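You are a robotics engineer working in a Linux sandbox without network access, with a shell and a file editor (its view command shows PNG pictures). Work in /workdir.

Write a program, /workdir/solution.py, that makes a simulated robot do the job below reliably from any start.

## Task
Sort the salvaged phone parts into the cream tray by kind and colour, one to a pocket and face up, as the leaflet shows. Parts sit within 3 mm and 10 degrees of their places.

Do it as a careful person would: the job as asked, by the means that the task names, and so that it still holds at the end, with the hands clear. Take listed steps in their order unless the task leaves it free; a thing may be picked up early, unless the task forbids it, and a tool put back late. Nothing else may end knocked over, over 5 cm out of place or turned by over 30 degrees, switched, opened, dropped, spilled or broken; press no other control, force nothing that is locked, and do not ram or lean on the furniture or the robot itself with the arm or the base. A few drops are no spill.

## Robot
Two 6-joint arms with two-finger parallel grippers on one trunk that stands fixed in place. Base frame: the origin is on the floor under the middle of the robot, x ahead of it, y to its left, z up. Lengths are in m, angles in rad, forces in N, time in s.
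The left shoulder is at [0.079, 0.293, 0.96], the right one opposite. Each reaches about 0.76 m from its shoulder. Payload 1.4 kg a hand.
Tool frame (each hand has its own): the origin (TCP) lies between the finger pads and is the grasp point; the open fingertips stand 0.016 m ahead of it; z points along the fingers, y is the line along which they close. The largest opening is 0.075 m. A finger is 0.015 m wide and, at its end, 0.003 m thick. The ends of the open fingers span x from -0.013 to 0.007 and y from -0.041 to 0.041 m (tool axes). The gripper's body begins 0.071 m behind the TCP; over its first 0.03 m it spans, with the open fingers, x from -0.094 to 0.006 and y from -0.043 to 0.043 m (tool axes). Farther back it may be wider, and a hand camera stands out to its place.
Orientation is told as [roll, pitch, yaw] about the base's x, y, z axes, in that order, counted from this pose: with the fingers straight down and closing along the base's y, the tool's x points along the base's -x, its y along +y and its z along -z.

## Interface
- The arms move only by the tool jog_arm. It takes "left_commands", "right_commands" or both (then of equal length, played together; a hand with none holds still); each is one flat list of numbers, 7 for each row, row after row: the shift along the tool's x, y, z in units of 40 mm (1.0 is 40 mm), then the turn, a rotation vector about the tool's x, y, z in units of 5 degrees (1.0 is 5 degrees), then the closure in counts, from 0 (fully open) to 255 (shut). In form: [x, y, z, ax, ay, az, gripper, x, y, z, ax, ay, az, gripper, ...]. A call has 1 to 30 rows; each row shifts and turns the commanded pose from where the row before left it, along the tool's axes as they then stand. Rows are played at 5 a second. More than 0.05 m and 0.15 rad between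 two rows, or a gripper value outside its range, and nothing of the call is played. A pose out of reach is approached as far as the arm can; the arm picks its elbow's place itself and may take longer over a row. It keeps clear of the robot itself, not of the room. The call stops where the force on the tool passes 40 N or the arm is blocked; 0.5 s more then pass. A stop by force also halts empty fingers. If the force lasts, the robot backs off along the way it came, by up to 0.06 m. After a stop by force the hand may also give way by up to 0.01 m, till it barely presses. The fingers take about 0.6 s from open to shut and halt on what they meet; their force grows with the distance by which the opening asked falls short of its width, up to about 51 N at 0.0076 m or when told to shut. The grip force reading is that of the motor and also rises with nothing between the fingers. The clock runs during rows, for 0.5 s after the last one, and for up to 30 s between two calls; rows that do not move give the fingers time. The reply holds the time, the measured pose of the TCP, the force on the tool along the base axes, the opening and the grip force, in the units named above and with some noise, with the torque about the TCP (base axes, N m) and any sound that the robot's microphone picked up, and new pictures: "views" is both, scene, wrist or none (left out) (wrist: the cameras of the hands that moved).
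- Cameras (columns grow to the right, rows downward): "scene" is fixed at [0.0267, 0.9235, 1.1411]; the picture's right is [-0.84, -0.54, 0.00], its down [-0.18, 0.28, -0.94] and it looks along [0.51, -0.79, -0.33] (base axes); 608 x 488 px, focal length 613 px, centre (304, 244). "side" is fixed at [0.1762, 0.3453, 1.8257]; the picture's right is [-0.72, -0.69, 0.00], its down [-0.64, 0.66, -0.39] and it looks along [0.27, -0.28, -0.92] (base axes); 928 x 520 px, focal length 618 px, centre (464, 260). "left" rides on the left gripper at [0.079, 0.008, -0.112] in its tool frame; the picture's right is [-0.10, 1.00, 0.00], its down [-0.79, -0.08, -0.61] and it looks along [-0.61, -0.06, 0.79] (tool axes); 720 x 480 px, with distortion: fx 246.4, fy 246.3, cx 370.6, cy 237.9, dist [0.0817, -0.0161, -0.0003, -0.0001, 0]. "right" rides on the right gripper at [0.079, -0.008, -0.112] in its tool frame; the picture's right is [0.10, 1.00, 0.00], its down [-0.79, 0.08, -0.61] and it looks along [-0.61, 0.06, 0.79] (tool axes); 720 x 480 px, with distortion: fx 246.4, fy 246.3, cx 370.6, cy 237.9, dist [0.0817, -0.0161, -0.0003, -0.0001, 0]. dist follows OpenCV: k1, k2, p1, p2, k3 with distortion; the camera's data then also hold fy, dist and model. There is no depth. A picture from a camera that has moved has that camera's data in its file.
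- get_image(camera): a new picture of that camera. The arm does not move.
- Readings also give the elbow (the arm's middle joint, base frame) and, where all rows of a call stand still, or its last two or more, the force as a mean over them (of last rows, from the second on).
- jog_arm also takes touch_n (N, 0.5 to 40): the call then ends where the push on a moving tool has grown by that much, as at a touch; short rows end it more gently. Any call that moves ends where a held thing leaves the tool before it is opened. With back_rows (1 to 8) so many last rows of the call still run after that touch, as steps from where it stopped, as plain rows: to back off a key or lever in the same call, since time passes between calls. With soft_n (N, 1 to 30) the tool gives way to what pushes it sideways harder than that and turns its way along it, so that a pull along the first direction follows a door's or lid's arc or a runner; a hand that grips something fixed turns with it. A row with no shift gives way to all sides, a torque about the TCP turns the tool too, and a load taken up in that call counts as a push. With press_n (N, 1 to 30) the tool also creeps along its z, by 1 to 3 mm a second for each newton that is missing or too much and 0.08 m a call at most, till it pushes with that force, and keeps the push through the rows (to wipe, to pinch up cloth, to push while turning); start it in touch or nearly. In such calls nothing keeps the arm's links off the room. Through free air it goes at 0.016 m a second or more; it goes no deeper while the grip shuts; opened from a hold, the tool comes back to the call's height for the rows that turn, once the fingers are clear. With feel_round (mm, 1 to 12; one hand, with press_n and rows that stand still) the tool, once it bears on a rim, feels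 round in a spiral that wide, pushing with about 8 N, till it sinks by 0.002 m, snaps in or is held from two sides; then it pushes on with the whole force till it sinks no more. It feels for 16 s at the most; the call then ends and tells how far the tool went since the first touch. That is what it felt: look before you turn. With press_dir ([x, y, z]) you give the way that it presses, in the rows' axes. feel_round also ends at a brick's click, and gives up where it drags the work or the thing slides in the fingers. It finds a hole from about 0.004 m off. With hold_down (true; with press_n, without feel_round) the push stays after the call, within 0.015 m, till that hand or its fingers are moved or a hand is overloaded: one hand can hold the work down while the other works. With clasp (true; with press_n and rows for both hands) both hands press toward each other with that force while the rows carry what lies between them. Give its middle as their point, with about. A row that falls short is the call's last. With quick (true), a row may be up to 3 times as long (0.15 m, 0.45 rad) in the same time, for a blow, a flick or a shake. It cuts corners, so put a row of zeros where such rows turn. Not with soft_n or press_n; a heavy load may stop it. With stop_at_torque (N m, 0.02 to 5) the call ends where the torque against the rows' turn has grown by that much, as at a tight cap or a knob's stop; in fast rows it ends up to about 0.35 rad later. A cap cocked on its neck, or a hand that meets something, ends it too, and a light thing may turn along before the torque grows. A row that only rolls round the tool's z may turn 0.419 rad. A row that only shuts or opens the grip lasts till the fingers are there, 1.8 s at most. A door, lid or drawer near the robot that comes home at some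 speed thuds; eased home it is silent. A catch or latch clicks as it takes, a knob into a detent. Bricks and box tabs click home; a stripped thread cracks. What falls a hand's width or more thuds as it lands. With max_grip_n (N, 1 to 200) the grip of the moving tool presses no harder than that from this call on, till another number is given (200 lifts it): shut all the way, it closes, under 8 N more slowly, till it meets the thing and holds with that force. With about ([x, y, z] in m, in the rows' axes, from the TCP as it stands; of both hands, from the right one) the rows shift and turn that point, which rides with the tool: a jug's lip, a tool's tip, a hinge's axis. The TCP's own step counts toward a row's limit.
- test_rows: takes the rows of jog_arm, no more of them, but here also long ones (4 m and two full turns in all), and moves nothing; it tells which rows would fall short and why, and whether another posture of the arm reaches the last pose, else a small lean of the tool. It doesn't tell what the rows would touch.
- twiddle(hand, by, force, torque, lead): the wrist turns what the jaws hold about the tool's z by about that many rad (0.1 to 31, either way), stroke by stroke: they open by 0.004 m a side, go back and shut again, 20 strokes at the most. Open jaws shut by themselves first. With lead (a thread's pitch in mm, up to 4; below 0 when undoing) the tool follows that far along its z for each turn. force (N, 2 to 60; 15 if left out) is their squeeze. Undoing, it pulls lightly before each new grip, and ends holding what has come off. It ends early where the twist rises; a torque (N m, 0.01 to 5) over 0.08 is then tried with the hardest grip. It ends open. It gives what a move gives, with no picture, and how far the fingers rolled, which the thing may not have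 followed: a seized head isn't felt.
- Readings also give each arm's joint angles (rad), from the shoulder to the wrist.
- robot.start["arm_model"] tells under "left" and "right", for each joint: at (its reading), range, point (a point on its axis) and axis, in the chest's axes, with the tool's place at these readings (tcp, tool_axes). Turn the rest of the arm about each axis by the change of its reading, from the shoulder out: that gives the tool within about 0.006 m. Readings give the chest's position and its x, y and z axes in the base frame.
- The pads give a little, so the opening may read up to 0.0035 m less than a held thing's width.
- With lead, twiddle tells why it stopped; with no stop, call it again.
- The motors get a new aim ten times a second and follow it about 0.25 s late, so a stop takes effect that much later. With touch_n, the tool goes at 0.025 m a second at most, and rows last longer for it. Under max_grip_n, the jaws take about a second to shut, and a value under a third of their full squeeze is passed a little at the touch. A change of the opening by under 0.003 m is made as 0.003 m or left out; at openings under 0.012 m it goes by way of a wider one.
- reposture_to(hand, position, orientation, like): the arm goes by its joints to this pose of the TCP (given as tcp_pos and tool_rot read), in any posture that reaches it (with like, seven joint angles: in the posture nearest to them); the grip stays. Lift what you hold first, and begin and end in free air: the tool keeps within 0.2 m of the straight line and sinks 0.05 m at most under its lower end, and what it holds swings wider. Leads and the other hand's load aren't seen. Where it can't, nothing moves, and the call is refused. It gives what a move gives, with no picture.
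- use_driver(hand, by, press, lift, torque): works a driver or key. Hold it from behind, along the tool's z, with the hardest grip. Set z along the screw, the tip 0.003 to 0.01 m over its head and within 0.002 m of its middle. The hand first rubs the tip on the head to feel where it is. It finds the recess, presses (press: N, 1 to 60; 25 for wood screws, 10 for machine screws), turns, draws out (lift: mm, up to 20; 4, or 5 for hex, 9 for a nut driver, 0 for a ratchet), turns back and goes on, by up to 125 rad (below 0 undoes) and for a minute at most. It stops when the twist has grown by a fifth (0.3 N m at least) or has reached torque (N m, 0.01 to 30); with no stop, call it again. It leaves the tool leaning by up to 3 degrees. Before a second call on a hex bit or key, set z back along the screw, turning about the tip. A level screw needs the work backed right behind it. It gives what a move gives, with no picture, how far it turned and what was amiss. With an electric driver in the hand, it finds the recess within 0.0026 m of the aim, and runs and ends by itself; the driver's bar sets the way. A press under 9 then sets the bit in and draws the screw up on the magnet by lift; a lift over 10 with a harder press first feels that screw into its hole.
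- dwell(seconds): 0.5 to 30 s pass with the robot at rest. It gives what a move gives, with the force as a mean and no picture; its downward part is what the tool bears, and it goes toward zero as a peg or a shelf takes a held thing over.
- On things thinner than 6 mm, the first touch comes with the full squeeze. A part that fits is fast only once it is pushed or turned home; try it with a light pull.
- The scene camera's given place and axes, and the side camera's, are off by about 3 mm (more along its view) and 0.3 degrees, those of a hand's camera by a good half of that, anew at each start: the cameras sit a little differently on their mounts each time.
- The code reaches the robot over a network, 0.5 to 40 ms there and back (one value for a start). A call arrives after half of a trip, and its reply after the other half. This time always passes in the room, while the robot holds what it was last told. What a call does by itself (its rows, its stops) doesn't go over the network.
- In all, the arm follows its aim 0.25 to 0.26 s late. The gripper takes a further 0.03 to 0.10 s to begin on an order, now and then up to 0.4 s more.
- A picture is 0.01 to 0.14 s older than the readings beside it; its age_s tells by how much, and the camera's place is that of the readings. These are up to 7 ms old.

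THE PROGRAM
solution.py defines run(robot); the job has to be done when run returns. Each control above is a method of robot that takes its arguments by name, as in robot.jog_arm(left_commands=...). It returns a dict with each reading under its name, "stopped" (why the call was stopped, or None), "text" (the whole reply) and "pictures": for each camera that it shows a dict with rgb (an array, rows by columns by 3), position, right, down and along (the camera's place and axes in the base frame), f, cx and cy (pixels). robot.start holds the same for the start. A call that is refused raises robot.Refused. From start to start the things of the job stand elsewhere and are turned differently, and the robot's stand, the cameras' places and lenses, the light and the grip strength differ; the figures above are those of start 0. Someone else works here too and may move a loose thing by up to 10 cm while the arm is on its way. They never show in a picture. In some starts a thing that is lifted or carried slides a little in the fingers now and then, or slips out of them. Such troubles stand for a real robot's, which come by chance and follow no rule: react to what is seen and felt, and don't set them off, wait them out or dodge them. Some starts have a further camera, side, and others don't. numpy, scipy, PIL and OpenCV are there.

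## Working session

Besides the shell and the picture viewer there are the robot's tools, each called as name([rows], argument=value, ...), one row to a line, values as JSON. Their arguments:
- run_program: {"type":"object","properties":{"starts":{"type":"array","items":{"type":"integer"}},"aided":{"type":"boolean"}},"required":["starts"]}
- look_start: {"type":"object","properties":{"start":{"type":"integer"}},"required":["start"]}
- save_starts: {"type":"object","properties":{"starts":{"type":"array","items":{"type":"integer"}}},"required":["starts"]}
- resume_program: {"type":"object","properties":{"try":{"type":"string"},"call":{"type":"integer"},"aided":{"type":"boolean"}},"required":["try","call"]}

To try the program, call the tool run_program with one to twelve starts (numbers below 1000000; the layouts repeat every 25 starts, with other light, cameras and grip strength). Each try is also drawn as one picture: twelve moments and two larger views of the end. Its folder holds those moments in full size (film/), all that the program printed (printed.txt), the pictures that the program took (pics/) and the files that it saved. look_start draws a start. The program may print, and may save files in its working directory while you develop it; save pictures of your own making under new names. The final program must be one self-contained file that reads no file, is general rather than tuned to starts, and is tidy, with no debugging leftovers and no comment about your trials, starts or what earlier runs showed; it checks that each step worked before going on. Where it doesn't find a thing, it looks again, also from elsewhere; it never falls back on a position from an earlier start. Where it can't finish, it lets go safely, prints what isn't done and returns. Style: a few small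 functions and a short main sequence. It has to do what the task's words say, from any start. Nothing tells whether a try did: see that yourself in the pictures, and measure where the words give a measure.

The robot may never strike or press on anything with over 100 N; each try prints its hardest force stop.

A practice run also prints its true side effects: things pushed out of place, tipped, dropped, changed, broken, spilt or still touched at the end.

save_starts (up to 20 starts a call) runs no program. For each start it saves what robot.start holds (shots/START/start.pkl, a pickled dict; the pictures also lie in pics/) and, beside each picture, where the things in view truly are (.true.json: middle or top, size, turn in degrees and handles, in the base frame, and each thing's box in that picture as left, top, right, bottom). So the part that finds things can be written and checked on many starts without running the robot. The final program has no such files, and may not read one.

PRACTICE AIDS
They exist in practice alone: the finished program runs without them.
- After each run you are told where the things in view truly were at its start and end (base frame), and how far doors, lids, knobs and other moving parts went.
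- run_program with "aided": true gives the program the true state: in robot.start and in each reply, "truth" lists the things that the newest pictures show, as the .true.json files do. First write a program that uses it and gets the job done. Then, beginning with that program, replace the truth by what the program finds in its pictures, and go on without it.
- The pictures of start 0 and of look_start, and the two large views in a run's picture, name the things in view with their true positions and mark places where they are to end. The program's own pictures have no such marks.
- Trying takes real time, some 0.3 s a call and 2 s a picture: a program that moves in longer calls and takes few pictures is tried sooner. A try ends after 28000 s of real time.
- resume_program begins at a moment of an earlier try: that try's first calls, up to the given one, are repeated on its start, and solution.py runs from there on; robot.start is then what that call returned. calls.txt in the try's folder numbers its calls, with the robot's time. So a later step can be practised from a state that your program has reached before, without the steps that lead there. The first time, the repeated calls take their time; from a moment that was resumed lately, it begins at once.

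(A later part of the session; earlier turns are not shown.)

View /workdir/dev/m1.png

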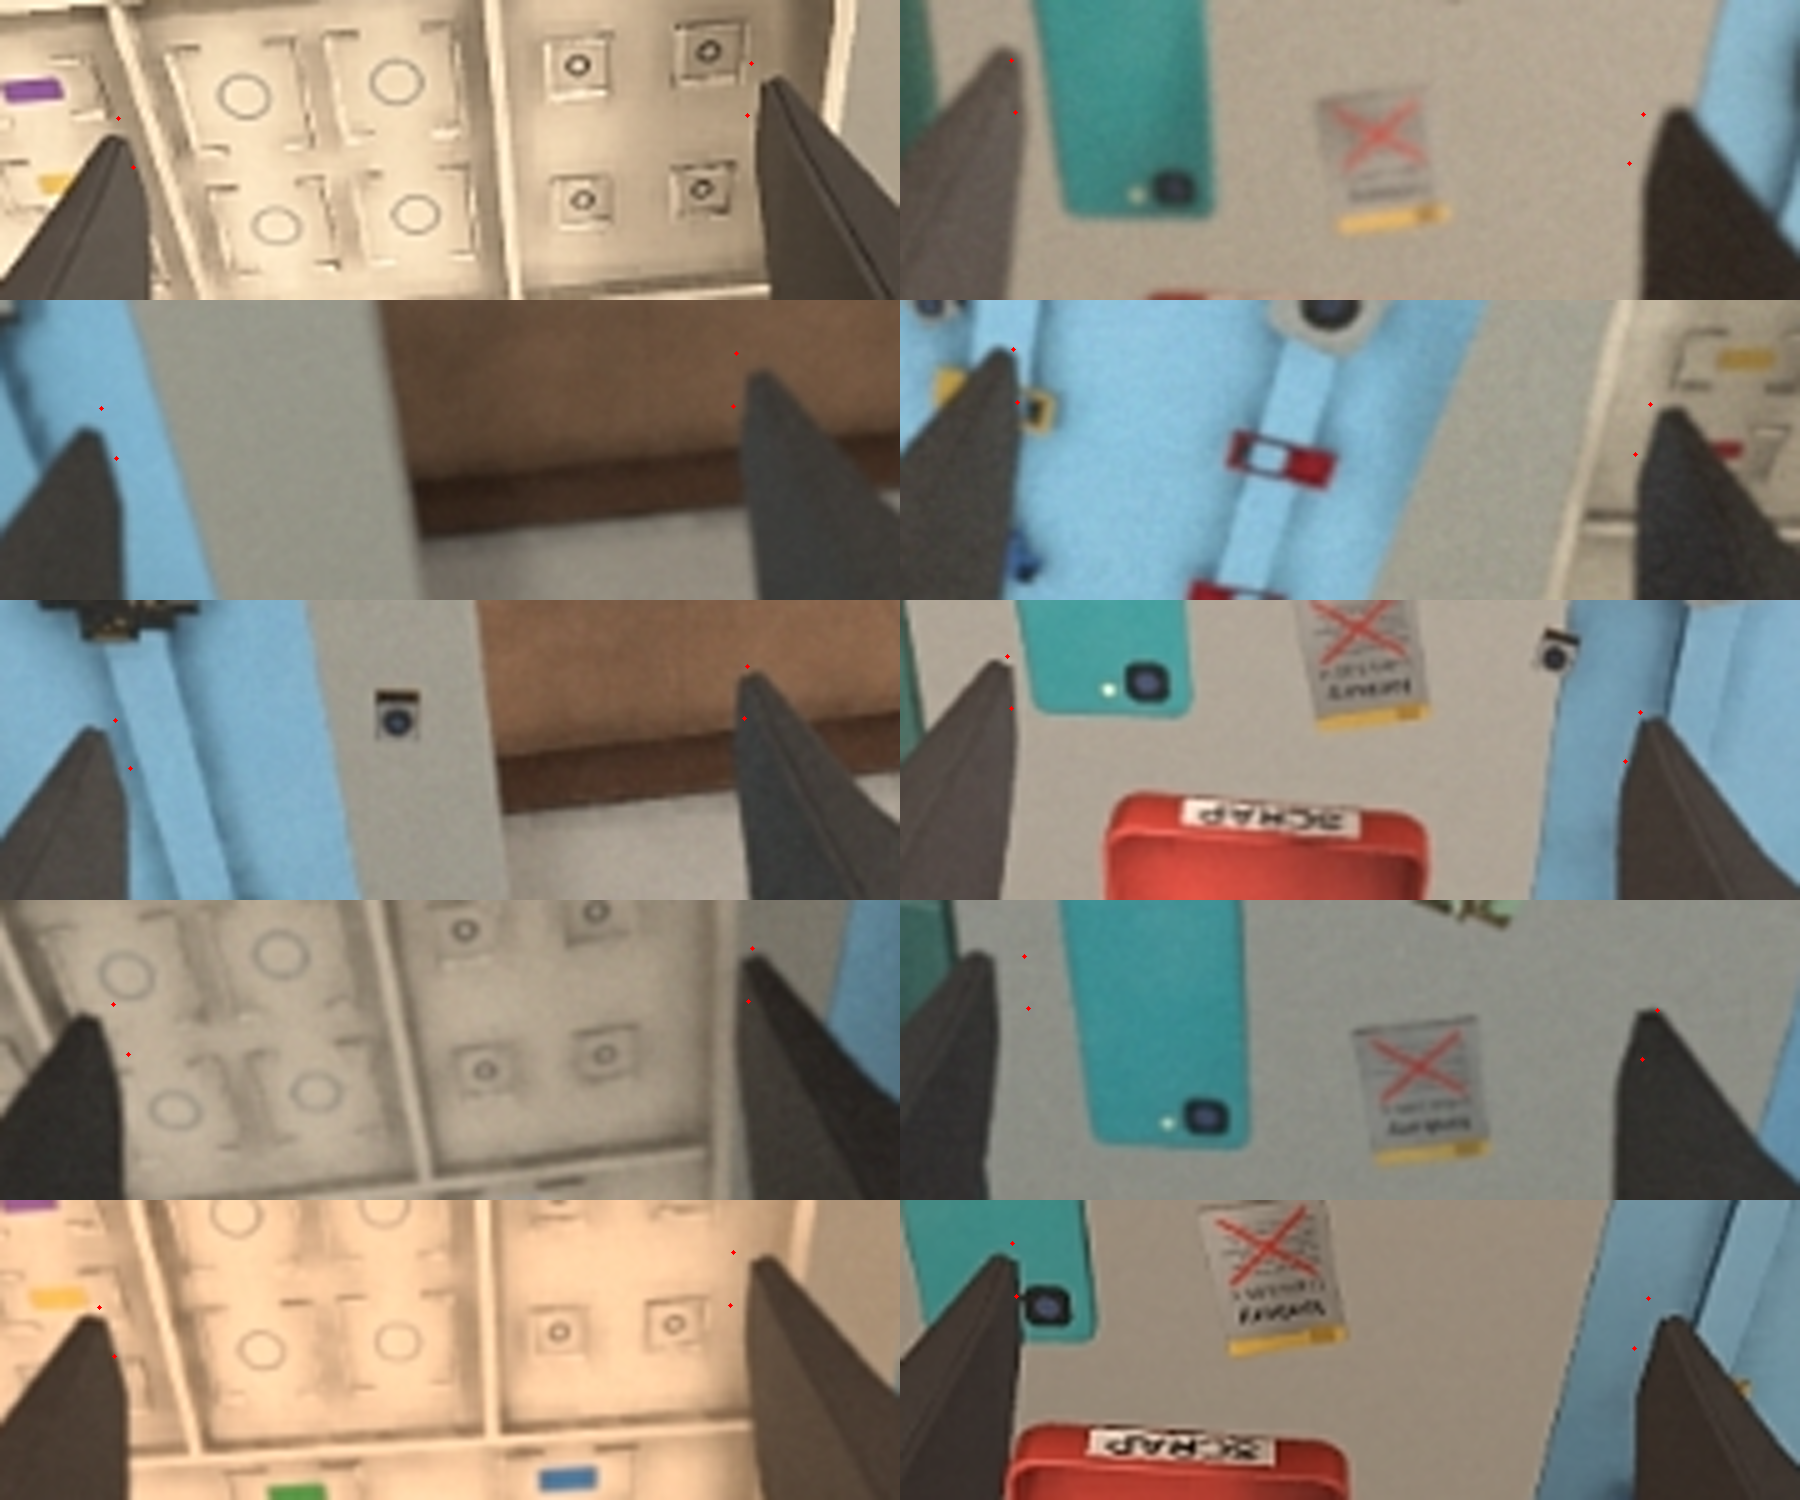

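run_program(starts=[2])

```text
start 2: the program ran to its end; ended at 140 s after 126 calls; force stops 0; side effects: none; picture: runs/007_start2/film.png
truly, at the start (base frame, m): charge port board middle [0.53, -0.329, 0.732], turned 84.0 degrees; charge port board middle [0.595, -0.323, 0.732], turned -101.0 degrees; charge port board middle [0.532, 0.406, 0.732], turned 99.0 degrees; charge port board middle [0.595, 0.404, 0.732], turned 100.0 degrees; charge port board middle [0.534, 0.314, 0.732], turned -85.0 degrees; charge port board middle [0.409, 0.408, 0.732], turned -97.0 degrees; dual sim holder middle [0.459, -0.243, 0.731], turned -87.0 degrees; dual sim holder middle [0.526, -0.237, 0.731], turned 96.0 degrees; dual sim holder middle [0.469, -0.336, 0.731], turned 93.0 degrees; dual sim holder middle [0.351, 0.409, 0.731], turned -112.0 degrees; dual sim holder middle [0.588, -0.231, 0.731], turned -95.0 degrees; dual sim holder middle [0.59, 0.312, 0.731], turned 74.0 degrees; camera bezel middle [0.342, -0.254, 0.731], turned -103.0 degrees; camera module middle [0.458, 0.478, 0.724], turned 172.0 degrees; camera bezel middle [0.345, -0.346, 0.731], turned -73.0 degrees; camera module middle [0.388, -0.396, 0.726], turned 177.0 degrees
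truly, at the end (base frame, m): charge port board middle [0.53, -0.329, 0.732], turned 84.0 degrees; charge port board middle [0.595, -0.323, 0.732], turned -101.0 degrees; charge port board middle [0.532, 0.406, 0.732], turned 99.0 degrees; charge port board middle [0.595, 0.404, 0.732], turned 100.0 degrees; charge port board middle [0.534, 0.314, 0.732], turned -85.0 degrees; charge port board middle [0.409, 0.408, 0.732], turned -97.0 degrees; dual sim holder middle [0.459, -0.243, 0.731], turned -87.0 degrees; dual sim holder middle [0.526, -0.237, 0.731], turned 96.0 degrees; dual sim holder middle [0.469, -0.336, 0.731], turned 93.0 degrees; dual sim holder middle [0.351, 0.409, 0.731], turned -112.0 degrees; dual sim holder middle [0.588, -0.231, 0.731], turned -95.0 degrees; dual sim holder middle [0.59, 0.312, 0.731], turned 74.0 degrees; camera bezel middle [0.342, -0.254, 0.731], turned -103.0 degrees; camera module middle [0.458, 0.478, 0.724], turned 172.0 degrees; camera bezel middle [0.345, -0.346, 0.731], turned -73.0 degrees; camera module middle [0.388, -0.396, 0.726], turned 177.0 degrees
.5 3.5 9.1] dq [ -5.8 -17.1  -2.6   6.5   9.9  -4.4]  [0.3, -0.9, 1.4] 0.0055 111.1
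touch l [0.5461 0.1024 0.7372] err [3.6 3.2 8.8] dq [ -4.9 -18.5   1.2   5.9   8.8  -5.2]  [1.0, -0.5, 2.1] 0.0055 112.4
touch l [0.5461 0.1024 0.7332] err [ 3.6  3.2 12.4] dq [ -4.9 -25.4  -0.1  14.1   8.8  -5.2]  [-0.2, -0.4, 4.3] 0.0055 113.8
touch l [0.543  0.1023 0.7545] err [2.7 2.4 8.9] dq [ -7.3 -21.1   4.6   4.1  -3.2  -0.2]  [0.6, 1.2, 1.6] 0.0055 118.9
touch l [0.543  0.1023 0.7485] err [1.9 2.7 7.4] dq [ -7.3 -17.    1.3   9.8  -3.7  -0.6]  [-0.3, 0.7, 1.7] 0.0055 120.3
touch l [0.543  0.1023 0.7445] err [2.5 2.4 7.5] dq [ -6.9 -16.3  -0.    8.5  -2.8  -0.7]  [-2.0, 1.2, 1.3] 0.0055 121.6
touch l [0.543  0.1023 0.7405] err [3.  2.1 8.5] dq [ -7.  -19.7   3.8   3.6  -3.1   0.1]  [0.6, 1.3, 1.8] 0.0055 122.9
touch l [0.543  0.1023 0.7365] err [ 2.2  2.5 10. ] dq [ -6.8 -23.2   2.2  13.4  -2.2   0.4]  [-3.9, 3.1, 3.6] 0.0055 124.2
touch l [0.543  0.1023 0.7325] err [ 2.3  2.7 13.9] dq [ -7.3 -32.1   1.7  22.7  -2.5  -0. ]  [-1.7, 0.9, 5.0] 0.0052 125.6
touch l [0.54   0.1022 0.7532] err [2.6 2.7 7.3] dq [ -8.5 -19.6   9.2  -4.1  -4.7   2.2]  [0.5, -0.5, 2.4] 0.0055 130.7
touch l [0.54   0.1022 0.7472] err [2.3 2.6 6.7] dq [ -8.4 -18.2   7.8  -1.1  -5.8   3.1]  [0.2, 0.0, 1.2] 0.0055 132.1
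touch l [0.54   0.1022 0.7432] err [2.2 2.6 7.2] dq [ -8.2 -19.7   8.3   0.1  -5.3   2.6]  [-0.4, 0.8, 2.2] 0.0055 133.4
touch l [0.54   0.1022 0.7392] err [2.6 2.4 7.7] dq [ -8.  -20.5   8.6  -1.5  -4.8   2.9]  [0.3, -0.6, 1.5] 0.0055 134.7
touch l [0.54   0.1022 0.7352] err [ 3.   2.  11.3] dq [ -7.9 -30.1  12.1  -0.4  -6.1   1.4]  [-0.6, 1.5, 4.8] 0.0055 136.1
touch l [0.54   0.1022 0.7312] err [ 4.8  1.  15.1] dq [ -6.7 -36.6  10.4   0.   -2.6   2.9]  [-2.7, 1.1, 5.2] 0.0055 137.4
t: 139.6
left_tcp_pos: [0.4502, 0.1489, 0.8145]
left_tool_rot: [0.007, -0.3, 0.0]
left_wrist_force: [3.1, -1.8, -1.4]
left_moment: [0.04, -0.07, 0.05]
left_grip_width: 0.0055
left_finger_force: 0.2
left_joint angles: [0.379, 0.604, 0.0, 1.7, 0.559, 1.686, 0.363]
left_elbow: [0.2177, 0.2372, 1.1771]
right_tcp_pos: [0.2988, -0.4501, 0.9515]
right_tool_rot: [-0.002, -0.003, 0.005]
right_wrist_force: [-0.8, 0.4, -0.2]
right_moment: [-0.02, 0.04, 0.06]
right_grip_width: 0.0751
right_finger_force: 0.1
right_joint angles: [-0.489, 0.185, 0.0, 1.735, 1.218, 1.571, -0.494]
right_elbow: [0.121, -0.332, 1.219]
chest position: [0.0, 0.0001, 0.9601]
chest axes: [[1.0, 0.0, 0.0], [0.0, 1.0, 0.0], [0.0, 0.0, 1.0]]
```

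```bash
cd /workdir; ls; ls dev runs; cat solution.py; cat dev/xarm.py dev/kin.py
```

```text
dev
pics
runs
shots
solution.py
start0
dev:
__pycache__
allviews.pkl
allviews2.pkl
edge.py
geo.py
kin.py
leaf.png
m1.png
m2.png
mask_left.png
mask_right.png
mont.py
rot.py
t1.py
t10.py
t11.py
t12.py
t13.py
t2.py
t3.py
t4.py
t5.py
t6.py
t7.py
t8.py
t9.py
trayviews.pkl
truth.py
xarm.py

runs:
003_start2
004_start2
005_start12
006_start2
007_start2
import sys; sys.path.insert(0,'/workdir/dev')
from xarm import *
def run(robot):
    L=Arm(robot,'left');Rr=Arm(robot,'right')
    k=dict(quiet=True)
    Rr.go([0.3,-0.45,0.95],rpy(0,0,0),views='none',**k)
    L.go([0.5,0.12,0.85],rpy(0,-0.4,0),**k)
    L.go([0.5,0.12,0.79],rpy(0,-0.4,0),tag='j',**k)
    q0=L.q.copy();sc=np.array([1,1.5,1.5,1.5,1,1.5])*1e-3*np.array([1,-1,1,1,1,1])
    for d in list(range(2,20,2))+list(range(20,44))+list(range(42,22,-2))+list(range(22,-1,-1)):
        T=L.K.fk(q0+d*sc);L.go(T[:3,3],T[:3,:3],tag='j',hold=0,**k)
    # touches on the tray floor between the board pockets / between the module pockets
    for t,x,y in[(0.0,0.437,0.177),(0.2,0.437,0.177),(0.4,0.437,0.177),(0.6,0.437,0.177),(0.3,0.548,0.11),(0.5,0.548,0.11),(0.7,0.548,0.11)]:
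        R=rpy(-0.03,-t,0.03);tip=np.array([x,y-0.008,0.727])-R@[0.003,0,0.016]
        L.go(tip+[0,0,0.04],R,g=235,tag='up',**k)
        for dz in[0.012,0.006,0.002,-0.002,-0.006,-0.010]:
            L.go(tip+[0,0,dz],R,tag='touch',step=0.004)
        L.go(tip+[0,0,0.04],R,views='none',**k)
    o=robot.reposture_to(hand='left',position=[0.45,0.15,0.82],orientation=[0,-0.3,0]);print(o['text'])
    save(robot)
import numpy as np, pickle, time
from kin import *
LOG=[]
np.set_printoptions(precision=4,suppress=True,linewidth=200)
class Arm:
    def __init__(s,robot,h):
        s.r=robot;s.h=h;s.g=0;s.K=Kin(robot.start,h);s.read(robot.start);s.p=s.mp.copy();s.R=s.mR.copy();s.q=s.mq.copy()
    def read(s,o):
        s.mp=np.array(o[s.h+'_tcp_pos']);s.mR=rpy(*o[s.h+'_tool_rot']);s.o=o
        s.rq=np.array(o[s.h+'_joint angles'])[J6]
        s.mq=s.K.ik(pose(s.mp,s.mR),s.rq)[0]
    def go(s,p,R,g=None,views='wrist',step=0.03,hold=2,tag='',quiet=False,**k):
        p=np.array(p,float)
        q,ok=s.K.ik(pose(p,R),s.q)
        if not ok or q[2]<0.15: print('unreachable',p);return
        if g is not None: s.g=g
        rv=logm(s.R.T@R)
        n=int(max(1,np.ceil(np.linalg.norm(p-s.p)/step),np.ceil(np.linalg.norm(rv)/0.12)))
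        rows=[];Rc=s.R
        for i in range(n):
            rows+=list(Rc.T@(p-s.p)/n/0.04)+list(rv/n/np.radians(5))+[s.g]
            Rc=Rc@expm(rv/n)
        rows+=[0,0,0,0,0,0,s.g]*min(hold,30-n)
        o=s.r.jog_arm(**{s.h+'_commands':[float(x) for x in rows]},views=views,**k)
        s.p,s.R,s.q=p,R,q;s.read(o)
        if not quiet: print(tag,s.h[0],p,'err',np.round((s.mp-p)*1e3,1),'dq',np.round((s.mq-q)*1e3,1),o['stopped'] or '',o[s.h+'_wrist_force'],o[s.h+'_grip_width'],o['t'])
        LOG.append(dict(tag=tag,h=s.h,p=p,R=R,q=q,mq=s.mq,o=o))
        return o
def save(robot): pickle.dump((robot.start,LOG),open('log.pkl','wb'))
import numpy as np
from scipy.spatial.transform import Rotation as Rot
R0=np.diag([-1.,1,-1])
def rpy(r,p,y): return Rot.from_euler('xyz',[r,p,y]).as_matrix()@R0
def expm(v): return Rot.from_rotvec(v).as_matrix()
def logm(R): return Rot.from_matrix(R).as_rotvec()
def pose(p,R):
    T=np.eye(4);T[:3,:3]=R;T[:3,3]=p;return T
J6=[0,1,3,4,5,6]
class Kin:
    def __init__(s,st,h):
        m=st['arm_model'][h];C=np.array(st['chest axes']).T;c=np.array(st['chest position'])
        s.at=np.array(m['at'])[J6];s.lim=np.array(m['range'])[J6]
        s.pt=np.array(m['point'])[J6]@C.T+c;s.ax=np.array(m['axis'])[J6]@C.T;s.ax/=np.linalg.norm(s.ax,axis=1)[:,None]
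        s.T0=pose(C@m['tcp']+c,Rot.from_matrix(C@np.array(m['tool_axes']).T).as_matrix())
    def fk(s,q,jac=False):
        T=np.eye(4);A=[];P=[]
        Rs=expm(s.ax*(q-s.at)[:,None])
        for R,a,p in zip(Rs,s.ax,s.pt):
            A.append(T[:3,:3]@a);P.append(T[:3,:3]@p+T[:3,3])
            T=T@pose(p-R@p,R)
        T=T@s.T0
        if not jac: return T
        A=np.array(A);P=np.array(P)
        return T,np.hstack([np.cross(A,T[:3,3]-P),A]).T
    def ik(s,T,q=None,n=40):
        q=s.at.copy() if q is None else q.copy()
        for i in range(n):
            F,J=s.fk(q,True)
            e=np.r_[T[:3,3]-F[:3,3],logm(T[:3,:3]@F[:3,:3].T)]
            if np.abs(e).max()<1e-6: return q,True
            d=np.linalg.solve(J.T@J+1e-6*np.eye(6),J.T@e)
            q=np.clip(q+d/max(1,np.abs(d).max()/0.4),s.lim[:,0],s.lim[:,1])
        return q,False
```

```bash
cd /workdir; cat dev/edge.py dev/geo.py dev/truth.py dev/mont.py dev/rot.py; cat dev/t10.py
```

```text
import numpy as np,cv2
from kin import *
from geo import camR,proj
np.set_printoptions(precision=3,suppress=True,linewidth=200)
def campose(p): return pose(p['position'],Rot.from_matrix(camR(p)).as_matrix())
def pj(p,T,X): return proj(p,X,T[:3,:3],T[:3,3])
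def samp(img,uv):
    uv=uv.astype(np.float32);return cv2.remap(img,uv[...,0],uv[...,1],cv2.INTER_CUBIC)
def rect(cx,cy,sx,sy,z,n=4,m=0.7):
    P=[];N=[]
    for s in(1,-1):
        for t in np.linspace(-m,m,n): P+=[(cx+s*sx/2,cy+t*sy/2,z),(cx+t*sx/2,cy+s*sy/2,z)];N+=[(s,0,0),(0,s,0)]
    return np.array(P)*1e-3,np.array(N,float)
def ring(cx,cy,r,z,n=16):
    a=np.arange(n)*2*np.pi/n;N=np.c_[np.cos(a),np.sin(a),0*a];return (np.array([cx,cy,z])+r*N)*1e-3,N
LAB=[(x,y,10.6,21.0) for x in(86.9,47.85) for y in(100.45,0,-100.45)]+[(x,y,6.6,16.8) for x in(-7.5,-42.65,-77.8) for y in(-65.3,-124.45)]
RING=[(x,y,7.6) for x in(-17.5,-68.75) for y in(43.1,-2.95)]+[(x,y,3.0) for x in(-17.5,-68.75) for y in(135.6,97.35)]
def traymodel(lab=LAB,rg=RING):
    L=[rect(*l,0) for l in lab]+[ring(*r,0) for r in rg]
    return np.vstack([l[0] for l in L]),np.vstack([l[1] for l in L]),np.repeat(np.arange(20),16)
def normals(p,T,P,N):
    uv=pj(p,T,P);t=pj(p,T,P+1e-4*np.cross([0,0,1],N))-uv;n=np.c_[t[:,1],-t[:,0]];n/=np.linalg.norm(n,axis=1)[:,None]+1e-12
    n*=np.sign(((pj(p,T,P+1e-4*N)-uv)*n).sum(1))[:,None];return uv,n
def peak(S,s):
    k=np.clip(S.argmax(1),1,len(s)-2);i=np.arange(len(S));a,b,c=S[i,k-1],S[i,k],S[i,k+1]
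    return s[k]+np.clip((a-c)/(2*np.minimum(a-2*b+c,-1e-9)),-1,1)*(s[1]-s[0]),b,(b>a)&(b>c)
def moved(T,d): return pose(T[:3,3]+d[:3],expm(d[3:])@T[:3,:3])
def gripmask(pics):
    mx=np.percentile([p['rgb'].mean(2) for p in pics],90,axis=0)
    return cv2.dilate((mx<105).astype(np.uint8),np.ones((9,9),np.uint8))
def measure(p,T,P,N,ids,r,mask):
    img=cv2.GaussianBlur(p['rgb'].astype(np.float32),(0,0),0.7)
    uv,n=normals(p,T,P,N);s=np.arange(-r,r+0.1,0.5)
    pr=samp(img,uv[:,None]+s[:,None]*n[:,None]).min(2) if 0 else samp(img,uv[:,None]+s[:,None]*n[:,None])
    g=np.where(((ids==8)|(ids==9))[:,None],pr[...,2],np.where(((ids==6)|(ids==7)|(ids==10)|(ids==11))[:,None],pr[...,1],pr[...,0]))
    S=np.where((ids<12)[:,None],np.gradient(g,axis=1)*2,cv2.GaussianBlur(g,(9,1),2,sigmaY=0.01)*3-g*3)
    d,b,ok=peak(S,s)
    u=np.clip(np.round(uv).astype(int),0,[719,479])
    ok&=(b>np.where(ids<12,12,5))&(uv>4).all(1)&(uv<[715,475]).all(1)&(mask[u[:,1],u[:,0]]==0)
    return uv+d[:,None]*n,n,ok
def refine(p,T,P,N,ids,mask,rs=(5,3,2,2)):
    for r in rs:
        m,n,ok=measure(p,T,P,N,ids,r,mask)
        for it in range(4):
            uv=pj(p,T,P);e=((m-uv)*n).sum(1)
            J=np.array([((pj(p,moved(T,d*1e-5),P)-uv)*n).sum(1)/1e-5 for d in np.eye(6)]).T
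            w=ok/(1+(e/(0.2*r))**2)
            T=moved(T,np.linalg.solve(J.T@(w[:,None]*J)+np.eye(6)*10,J.T@(w*e)))
    return T,e,ok,m,n
def coarse(p,T,mask,lab=LAB):
    # rotation search on colour likelihood
    f=np.log(p['rgb']+8.).astype(np.float32);f=f-cv2.medianBlur(np.clip(f*40,0,255).astype(np.uint8),41)/np.float32(40)
    col=np.array([(-1.1,-.6,-.1),(-1,-.4,-1),(-1.4,-1.3,-1.2)]*2+[(-.2,-1.3,-1.1)]*2+[(0,-.2,-.8)]*2+[(-.5,-.9,-.1)]*2)
    C=np.array([(l[0],l[1],0) for l in lab])*1e-3
    maps=[cv2.GaussianBlur(np.exp(-((f-c)**2).sum(2)/0.12).astype(np.float32)*(mask==0),(0,0),3) for c in col]
    rng=np.random.default_rng(0);best=(0,T)
    for sc in(1,0.4,0.15):
        D=rng.normal(size=(3000,6))*np.array([.006]*3+[.05]*3)*sc;D[0]=0;T=best[1]
        Rs=expm(D[:,3:])@T[:3,:3];uv=proj(p,C[None],Rs,(T[:3,3]+D[:,:3])[:,None])
        s=sum(np.sqrt(np.maximum(samp(maps[i],uv[None,:,i])[0],0)) for i in range(12));k=s.argmax();best=(s[k],moved(T,D[k]))
    return best[1]
import numpy as np,cv2,pickle
from scipy.spatial.transform import Rotation as Rot
def camR(p): return np.array([p['right'],p['down'],p['along']],float).T
def proj(p,X,R=None,c=None):
    R=camR(p) if R is None else R; c=np.array(p['position']) if c is None else c
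    q=(X-c)@R
    z=np.maximum(q[...,2],1e-6)
    x,y=q[...,0]/z,q[...,1]/z
    if 'dist' in p:
        k1,k2,p1,p2,_=p['dist'];r2=np.minimum(x*x+y*y,3.6)
        d=1+k1*r2+k2*r2*r2
        x,y=x*d+2*p1*x*y+p2*(r2+2*x*x),y*d+p1*(r2+2*y*y)+2*p2*x*y
    return np.stack([p['f']*x+p['cx'],p.get('fy',p['f'])*y+p['cy']],-1)
def ortho(p,x0,x1,y0,y1,z,res,R=None,c=None):
    xs=np.arange(x1,x0,-res);ys=np.arange(y1,y0,-res)
    X=np.stack(np.broadcast_arrays(xs[:,None],ys[None,:],z),-1)
    uv=proj(p,X,R,c).astype(np.float32)
    return cv2.remap(p['rgb'],uv[...,0],uv[...,1],cv2.INTER_CUBIC)
def start(s): return pickle.load(open(f'/workdir/shots/{s}/start.pkl','rb'))
import json,glob
import numpy as np
def things(s):
    out={}
    for f in glob.glob(f'/workdir/shots/{s}/pics/*.true.json'):
        for t in json.load(open(f))['things']:
            out[(t['name'],tuple(t['centre']))]=t
    return list(out.values())
if __name__=='__main__':
  for s in range(25):
    T=things(s)
    import collections
    print(s,collections.Counter(t['name'] for t in T))
    if s<3:
        for t in sorted(T,key=lambda t:(t['name'],t['centre'])): print('   ',{k:v for k,v in t.items() if k!='box'})
    else:
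        print('   ',[(t['centre'],t['yaw']) for t in T if t['name']=='camera module'])
import sys,cv2,numpy as np
def mont(ims,cols,out,scale=1):
    ims=[cv2.resize(i,None,fx=scale,fy=scale,interpolation=cv2.INTER_AREA if scale<1 else cv2.INTER_CUBIC) for i in ims]
    h=max(i.shape[0] for i in ims);w=max(i.shape[1] for i in ims)
    rows=(len(ims)+cols-1)//cols
    M=np.zeros((rows*h,cols*w,3),np.uint8)
    for k,i in enumerate(ims):
        if i.ndim==2: i=np.dstack([i]*3)
        M[k//cols*h:k//cols*h+i.shape[0],k%cols*w:k%cols*w+i.shape[1]]=i
    cv2.imwrite(out,M)
if __name__=='__main__':
    out=sys.argv[1];cols=int(sys.argv[2]);sc=float(sys.argv[3])
    mont([cv2.imread(f) for f in sys.argv[4:]],cols,out,sc)
import sys,cv2
sys.path.insert(0,'/workdir/dev')
from mont import mont
out=sys.argv[1];cols=int(sys.argv[2]);sc=float(sys.argv[3])
mont([cv2.imread(f)[::-1,::-1] for f in sys.argv[4:]],cols,out,sc)
from edge import *
import pickle
from scipy.optimize import least_squares
st,LOG=pickle.load(open('/workdir/runs/006_start2/log.pkl','rb'))
V=[v for v in pickle.load(open('trayviews.pkl','rb')) if np.median(np.abs(v['e'][v['ok']]))<0.12 and v['ok'].sum()>90]
KK={h:Kin(st,h) for h in('left','right')}
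def play(h):
    b=np.zeros(6);q=None;out={}
    for i,l in enumerate(LOG):
        if l['h']!=h: continue
        if q is not None: b=np.clip(b+(l['mq']-q)/0.004,-1,1)
        q=l['mq'];out[i]=b
    return out
B={**play('left'),**play('right')}
def tq(K,q):
    T,J=K.fk(q,True);c=T[:3,:3]@[-0.044,0,-0.15];return J[2]+np.cross(J[3:].T,c)[:,2]
def pred(x,h,i,X):
    l=LOG[i];K=KK[h];y=x[4:28] if h=='left' else x[28:52]
    q=l['mq']+y[:6]+y[6:12]*B[i]*UB+y[12:18]*tq(K,l['mq'])*UG
    return K.fk(q)@X@pose(y[18:21],expm(y[21:24]))
sig=np.r_[[.01,.01,.01,.003],np.tile(np.r_[[.05]*6,[.005]*6,[.03]*6,[.002]*3,[.003]*3],2)]
for UB,UG in[(0,0),(1,0),(1,1)]:
    def res(x,raw=False):
        O=pose(np.array([0.4807,0.0606,0.723])+x[:3],expm([0,0,x[3]]));r=[]
        for v in V:
            A=pred(x,v['h'],v['i'],v['X']);T=O@v['T'];r.append(np.r_[(T-A)[:3,3],logm(T[:3,:3]@A[:3,:3].T)])
        if raw: return np.array(r)
        return np.r_[(np.array(r)/[5e-4,5e-4,5e-4,2e-3,2e-3,2e-3]).ravel(),x/sig]
    r=least_squares(res,np.zeros(52));x=r.x
    print(UB,UG,'rms',res(x,1).std(0)*1e3,'tray',x[:4]*1e3);print(x[4:].reshape(8,6)*1e3)
O=pose(np.array([0.4807,0.0606,0.723])+x[:3],expm([0,0,x[3]]))
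out=[]
for i,l in enumerate(LOG):
    h=l['h']
    if h in l['o']['pictures']:
        p=l['o']['pictures'][h];X=np.linalg.inv(KK[h].fk(l['mq']))@campose(p)
        out.append(dict(i=i,h=h,tag=l['tag'],pc=p,T=np.linalg.inv(O)@pred(x,h,i,X),mask=cv2.imread(f'mask_{h}.png',0)))
        if i in(27,28,74):print((np.linalg.inv(pose(l['o'][h+'_tcp_pos'],rpy(*l['o'][h+'_tool_rot'])))@campose(p))*1000)
pickle.dump((O,out),open('allviews.pkl','wb'))
from t9 import comp
from mont import mont
ims=[]
for tag,c in(('lmat',(0.47,0.36)),('rmat',(0.47,-0.29))):
    W=[v for v in out if v['tag']==tag]
    from geo import ortho
    for v in(W[0],W[2],W[4]):
        T=O@v['T'];ims.append(ortho(v['pc'],c[0]-.19,c[0]+.19,c[1]-.13,c[1]+.13,0.723,0.0004,T[:3,:3],T[:3,3])[...,::-1])
mont(ims,3,'m1.png',0.9)
```

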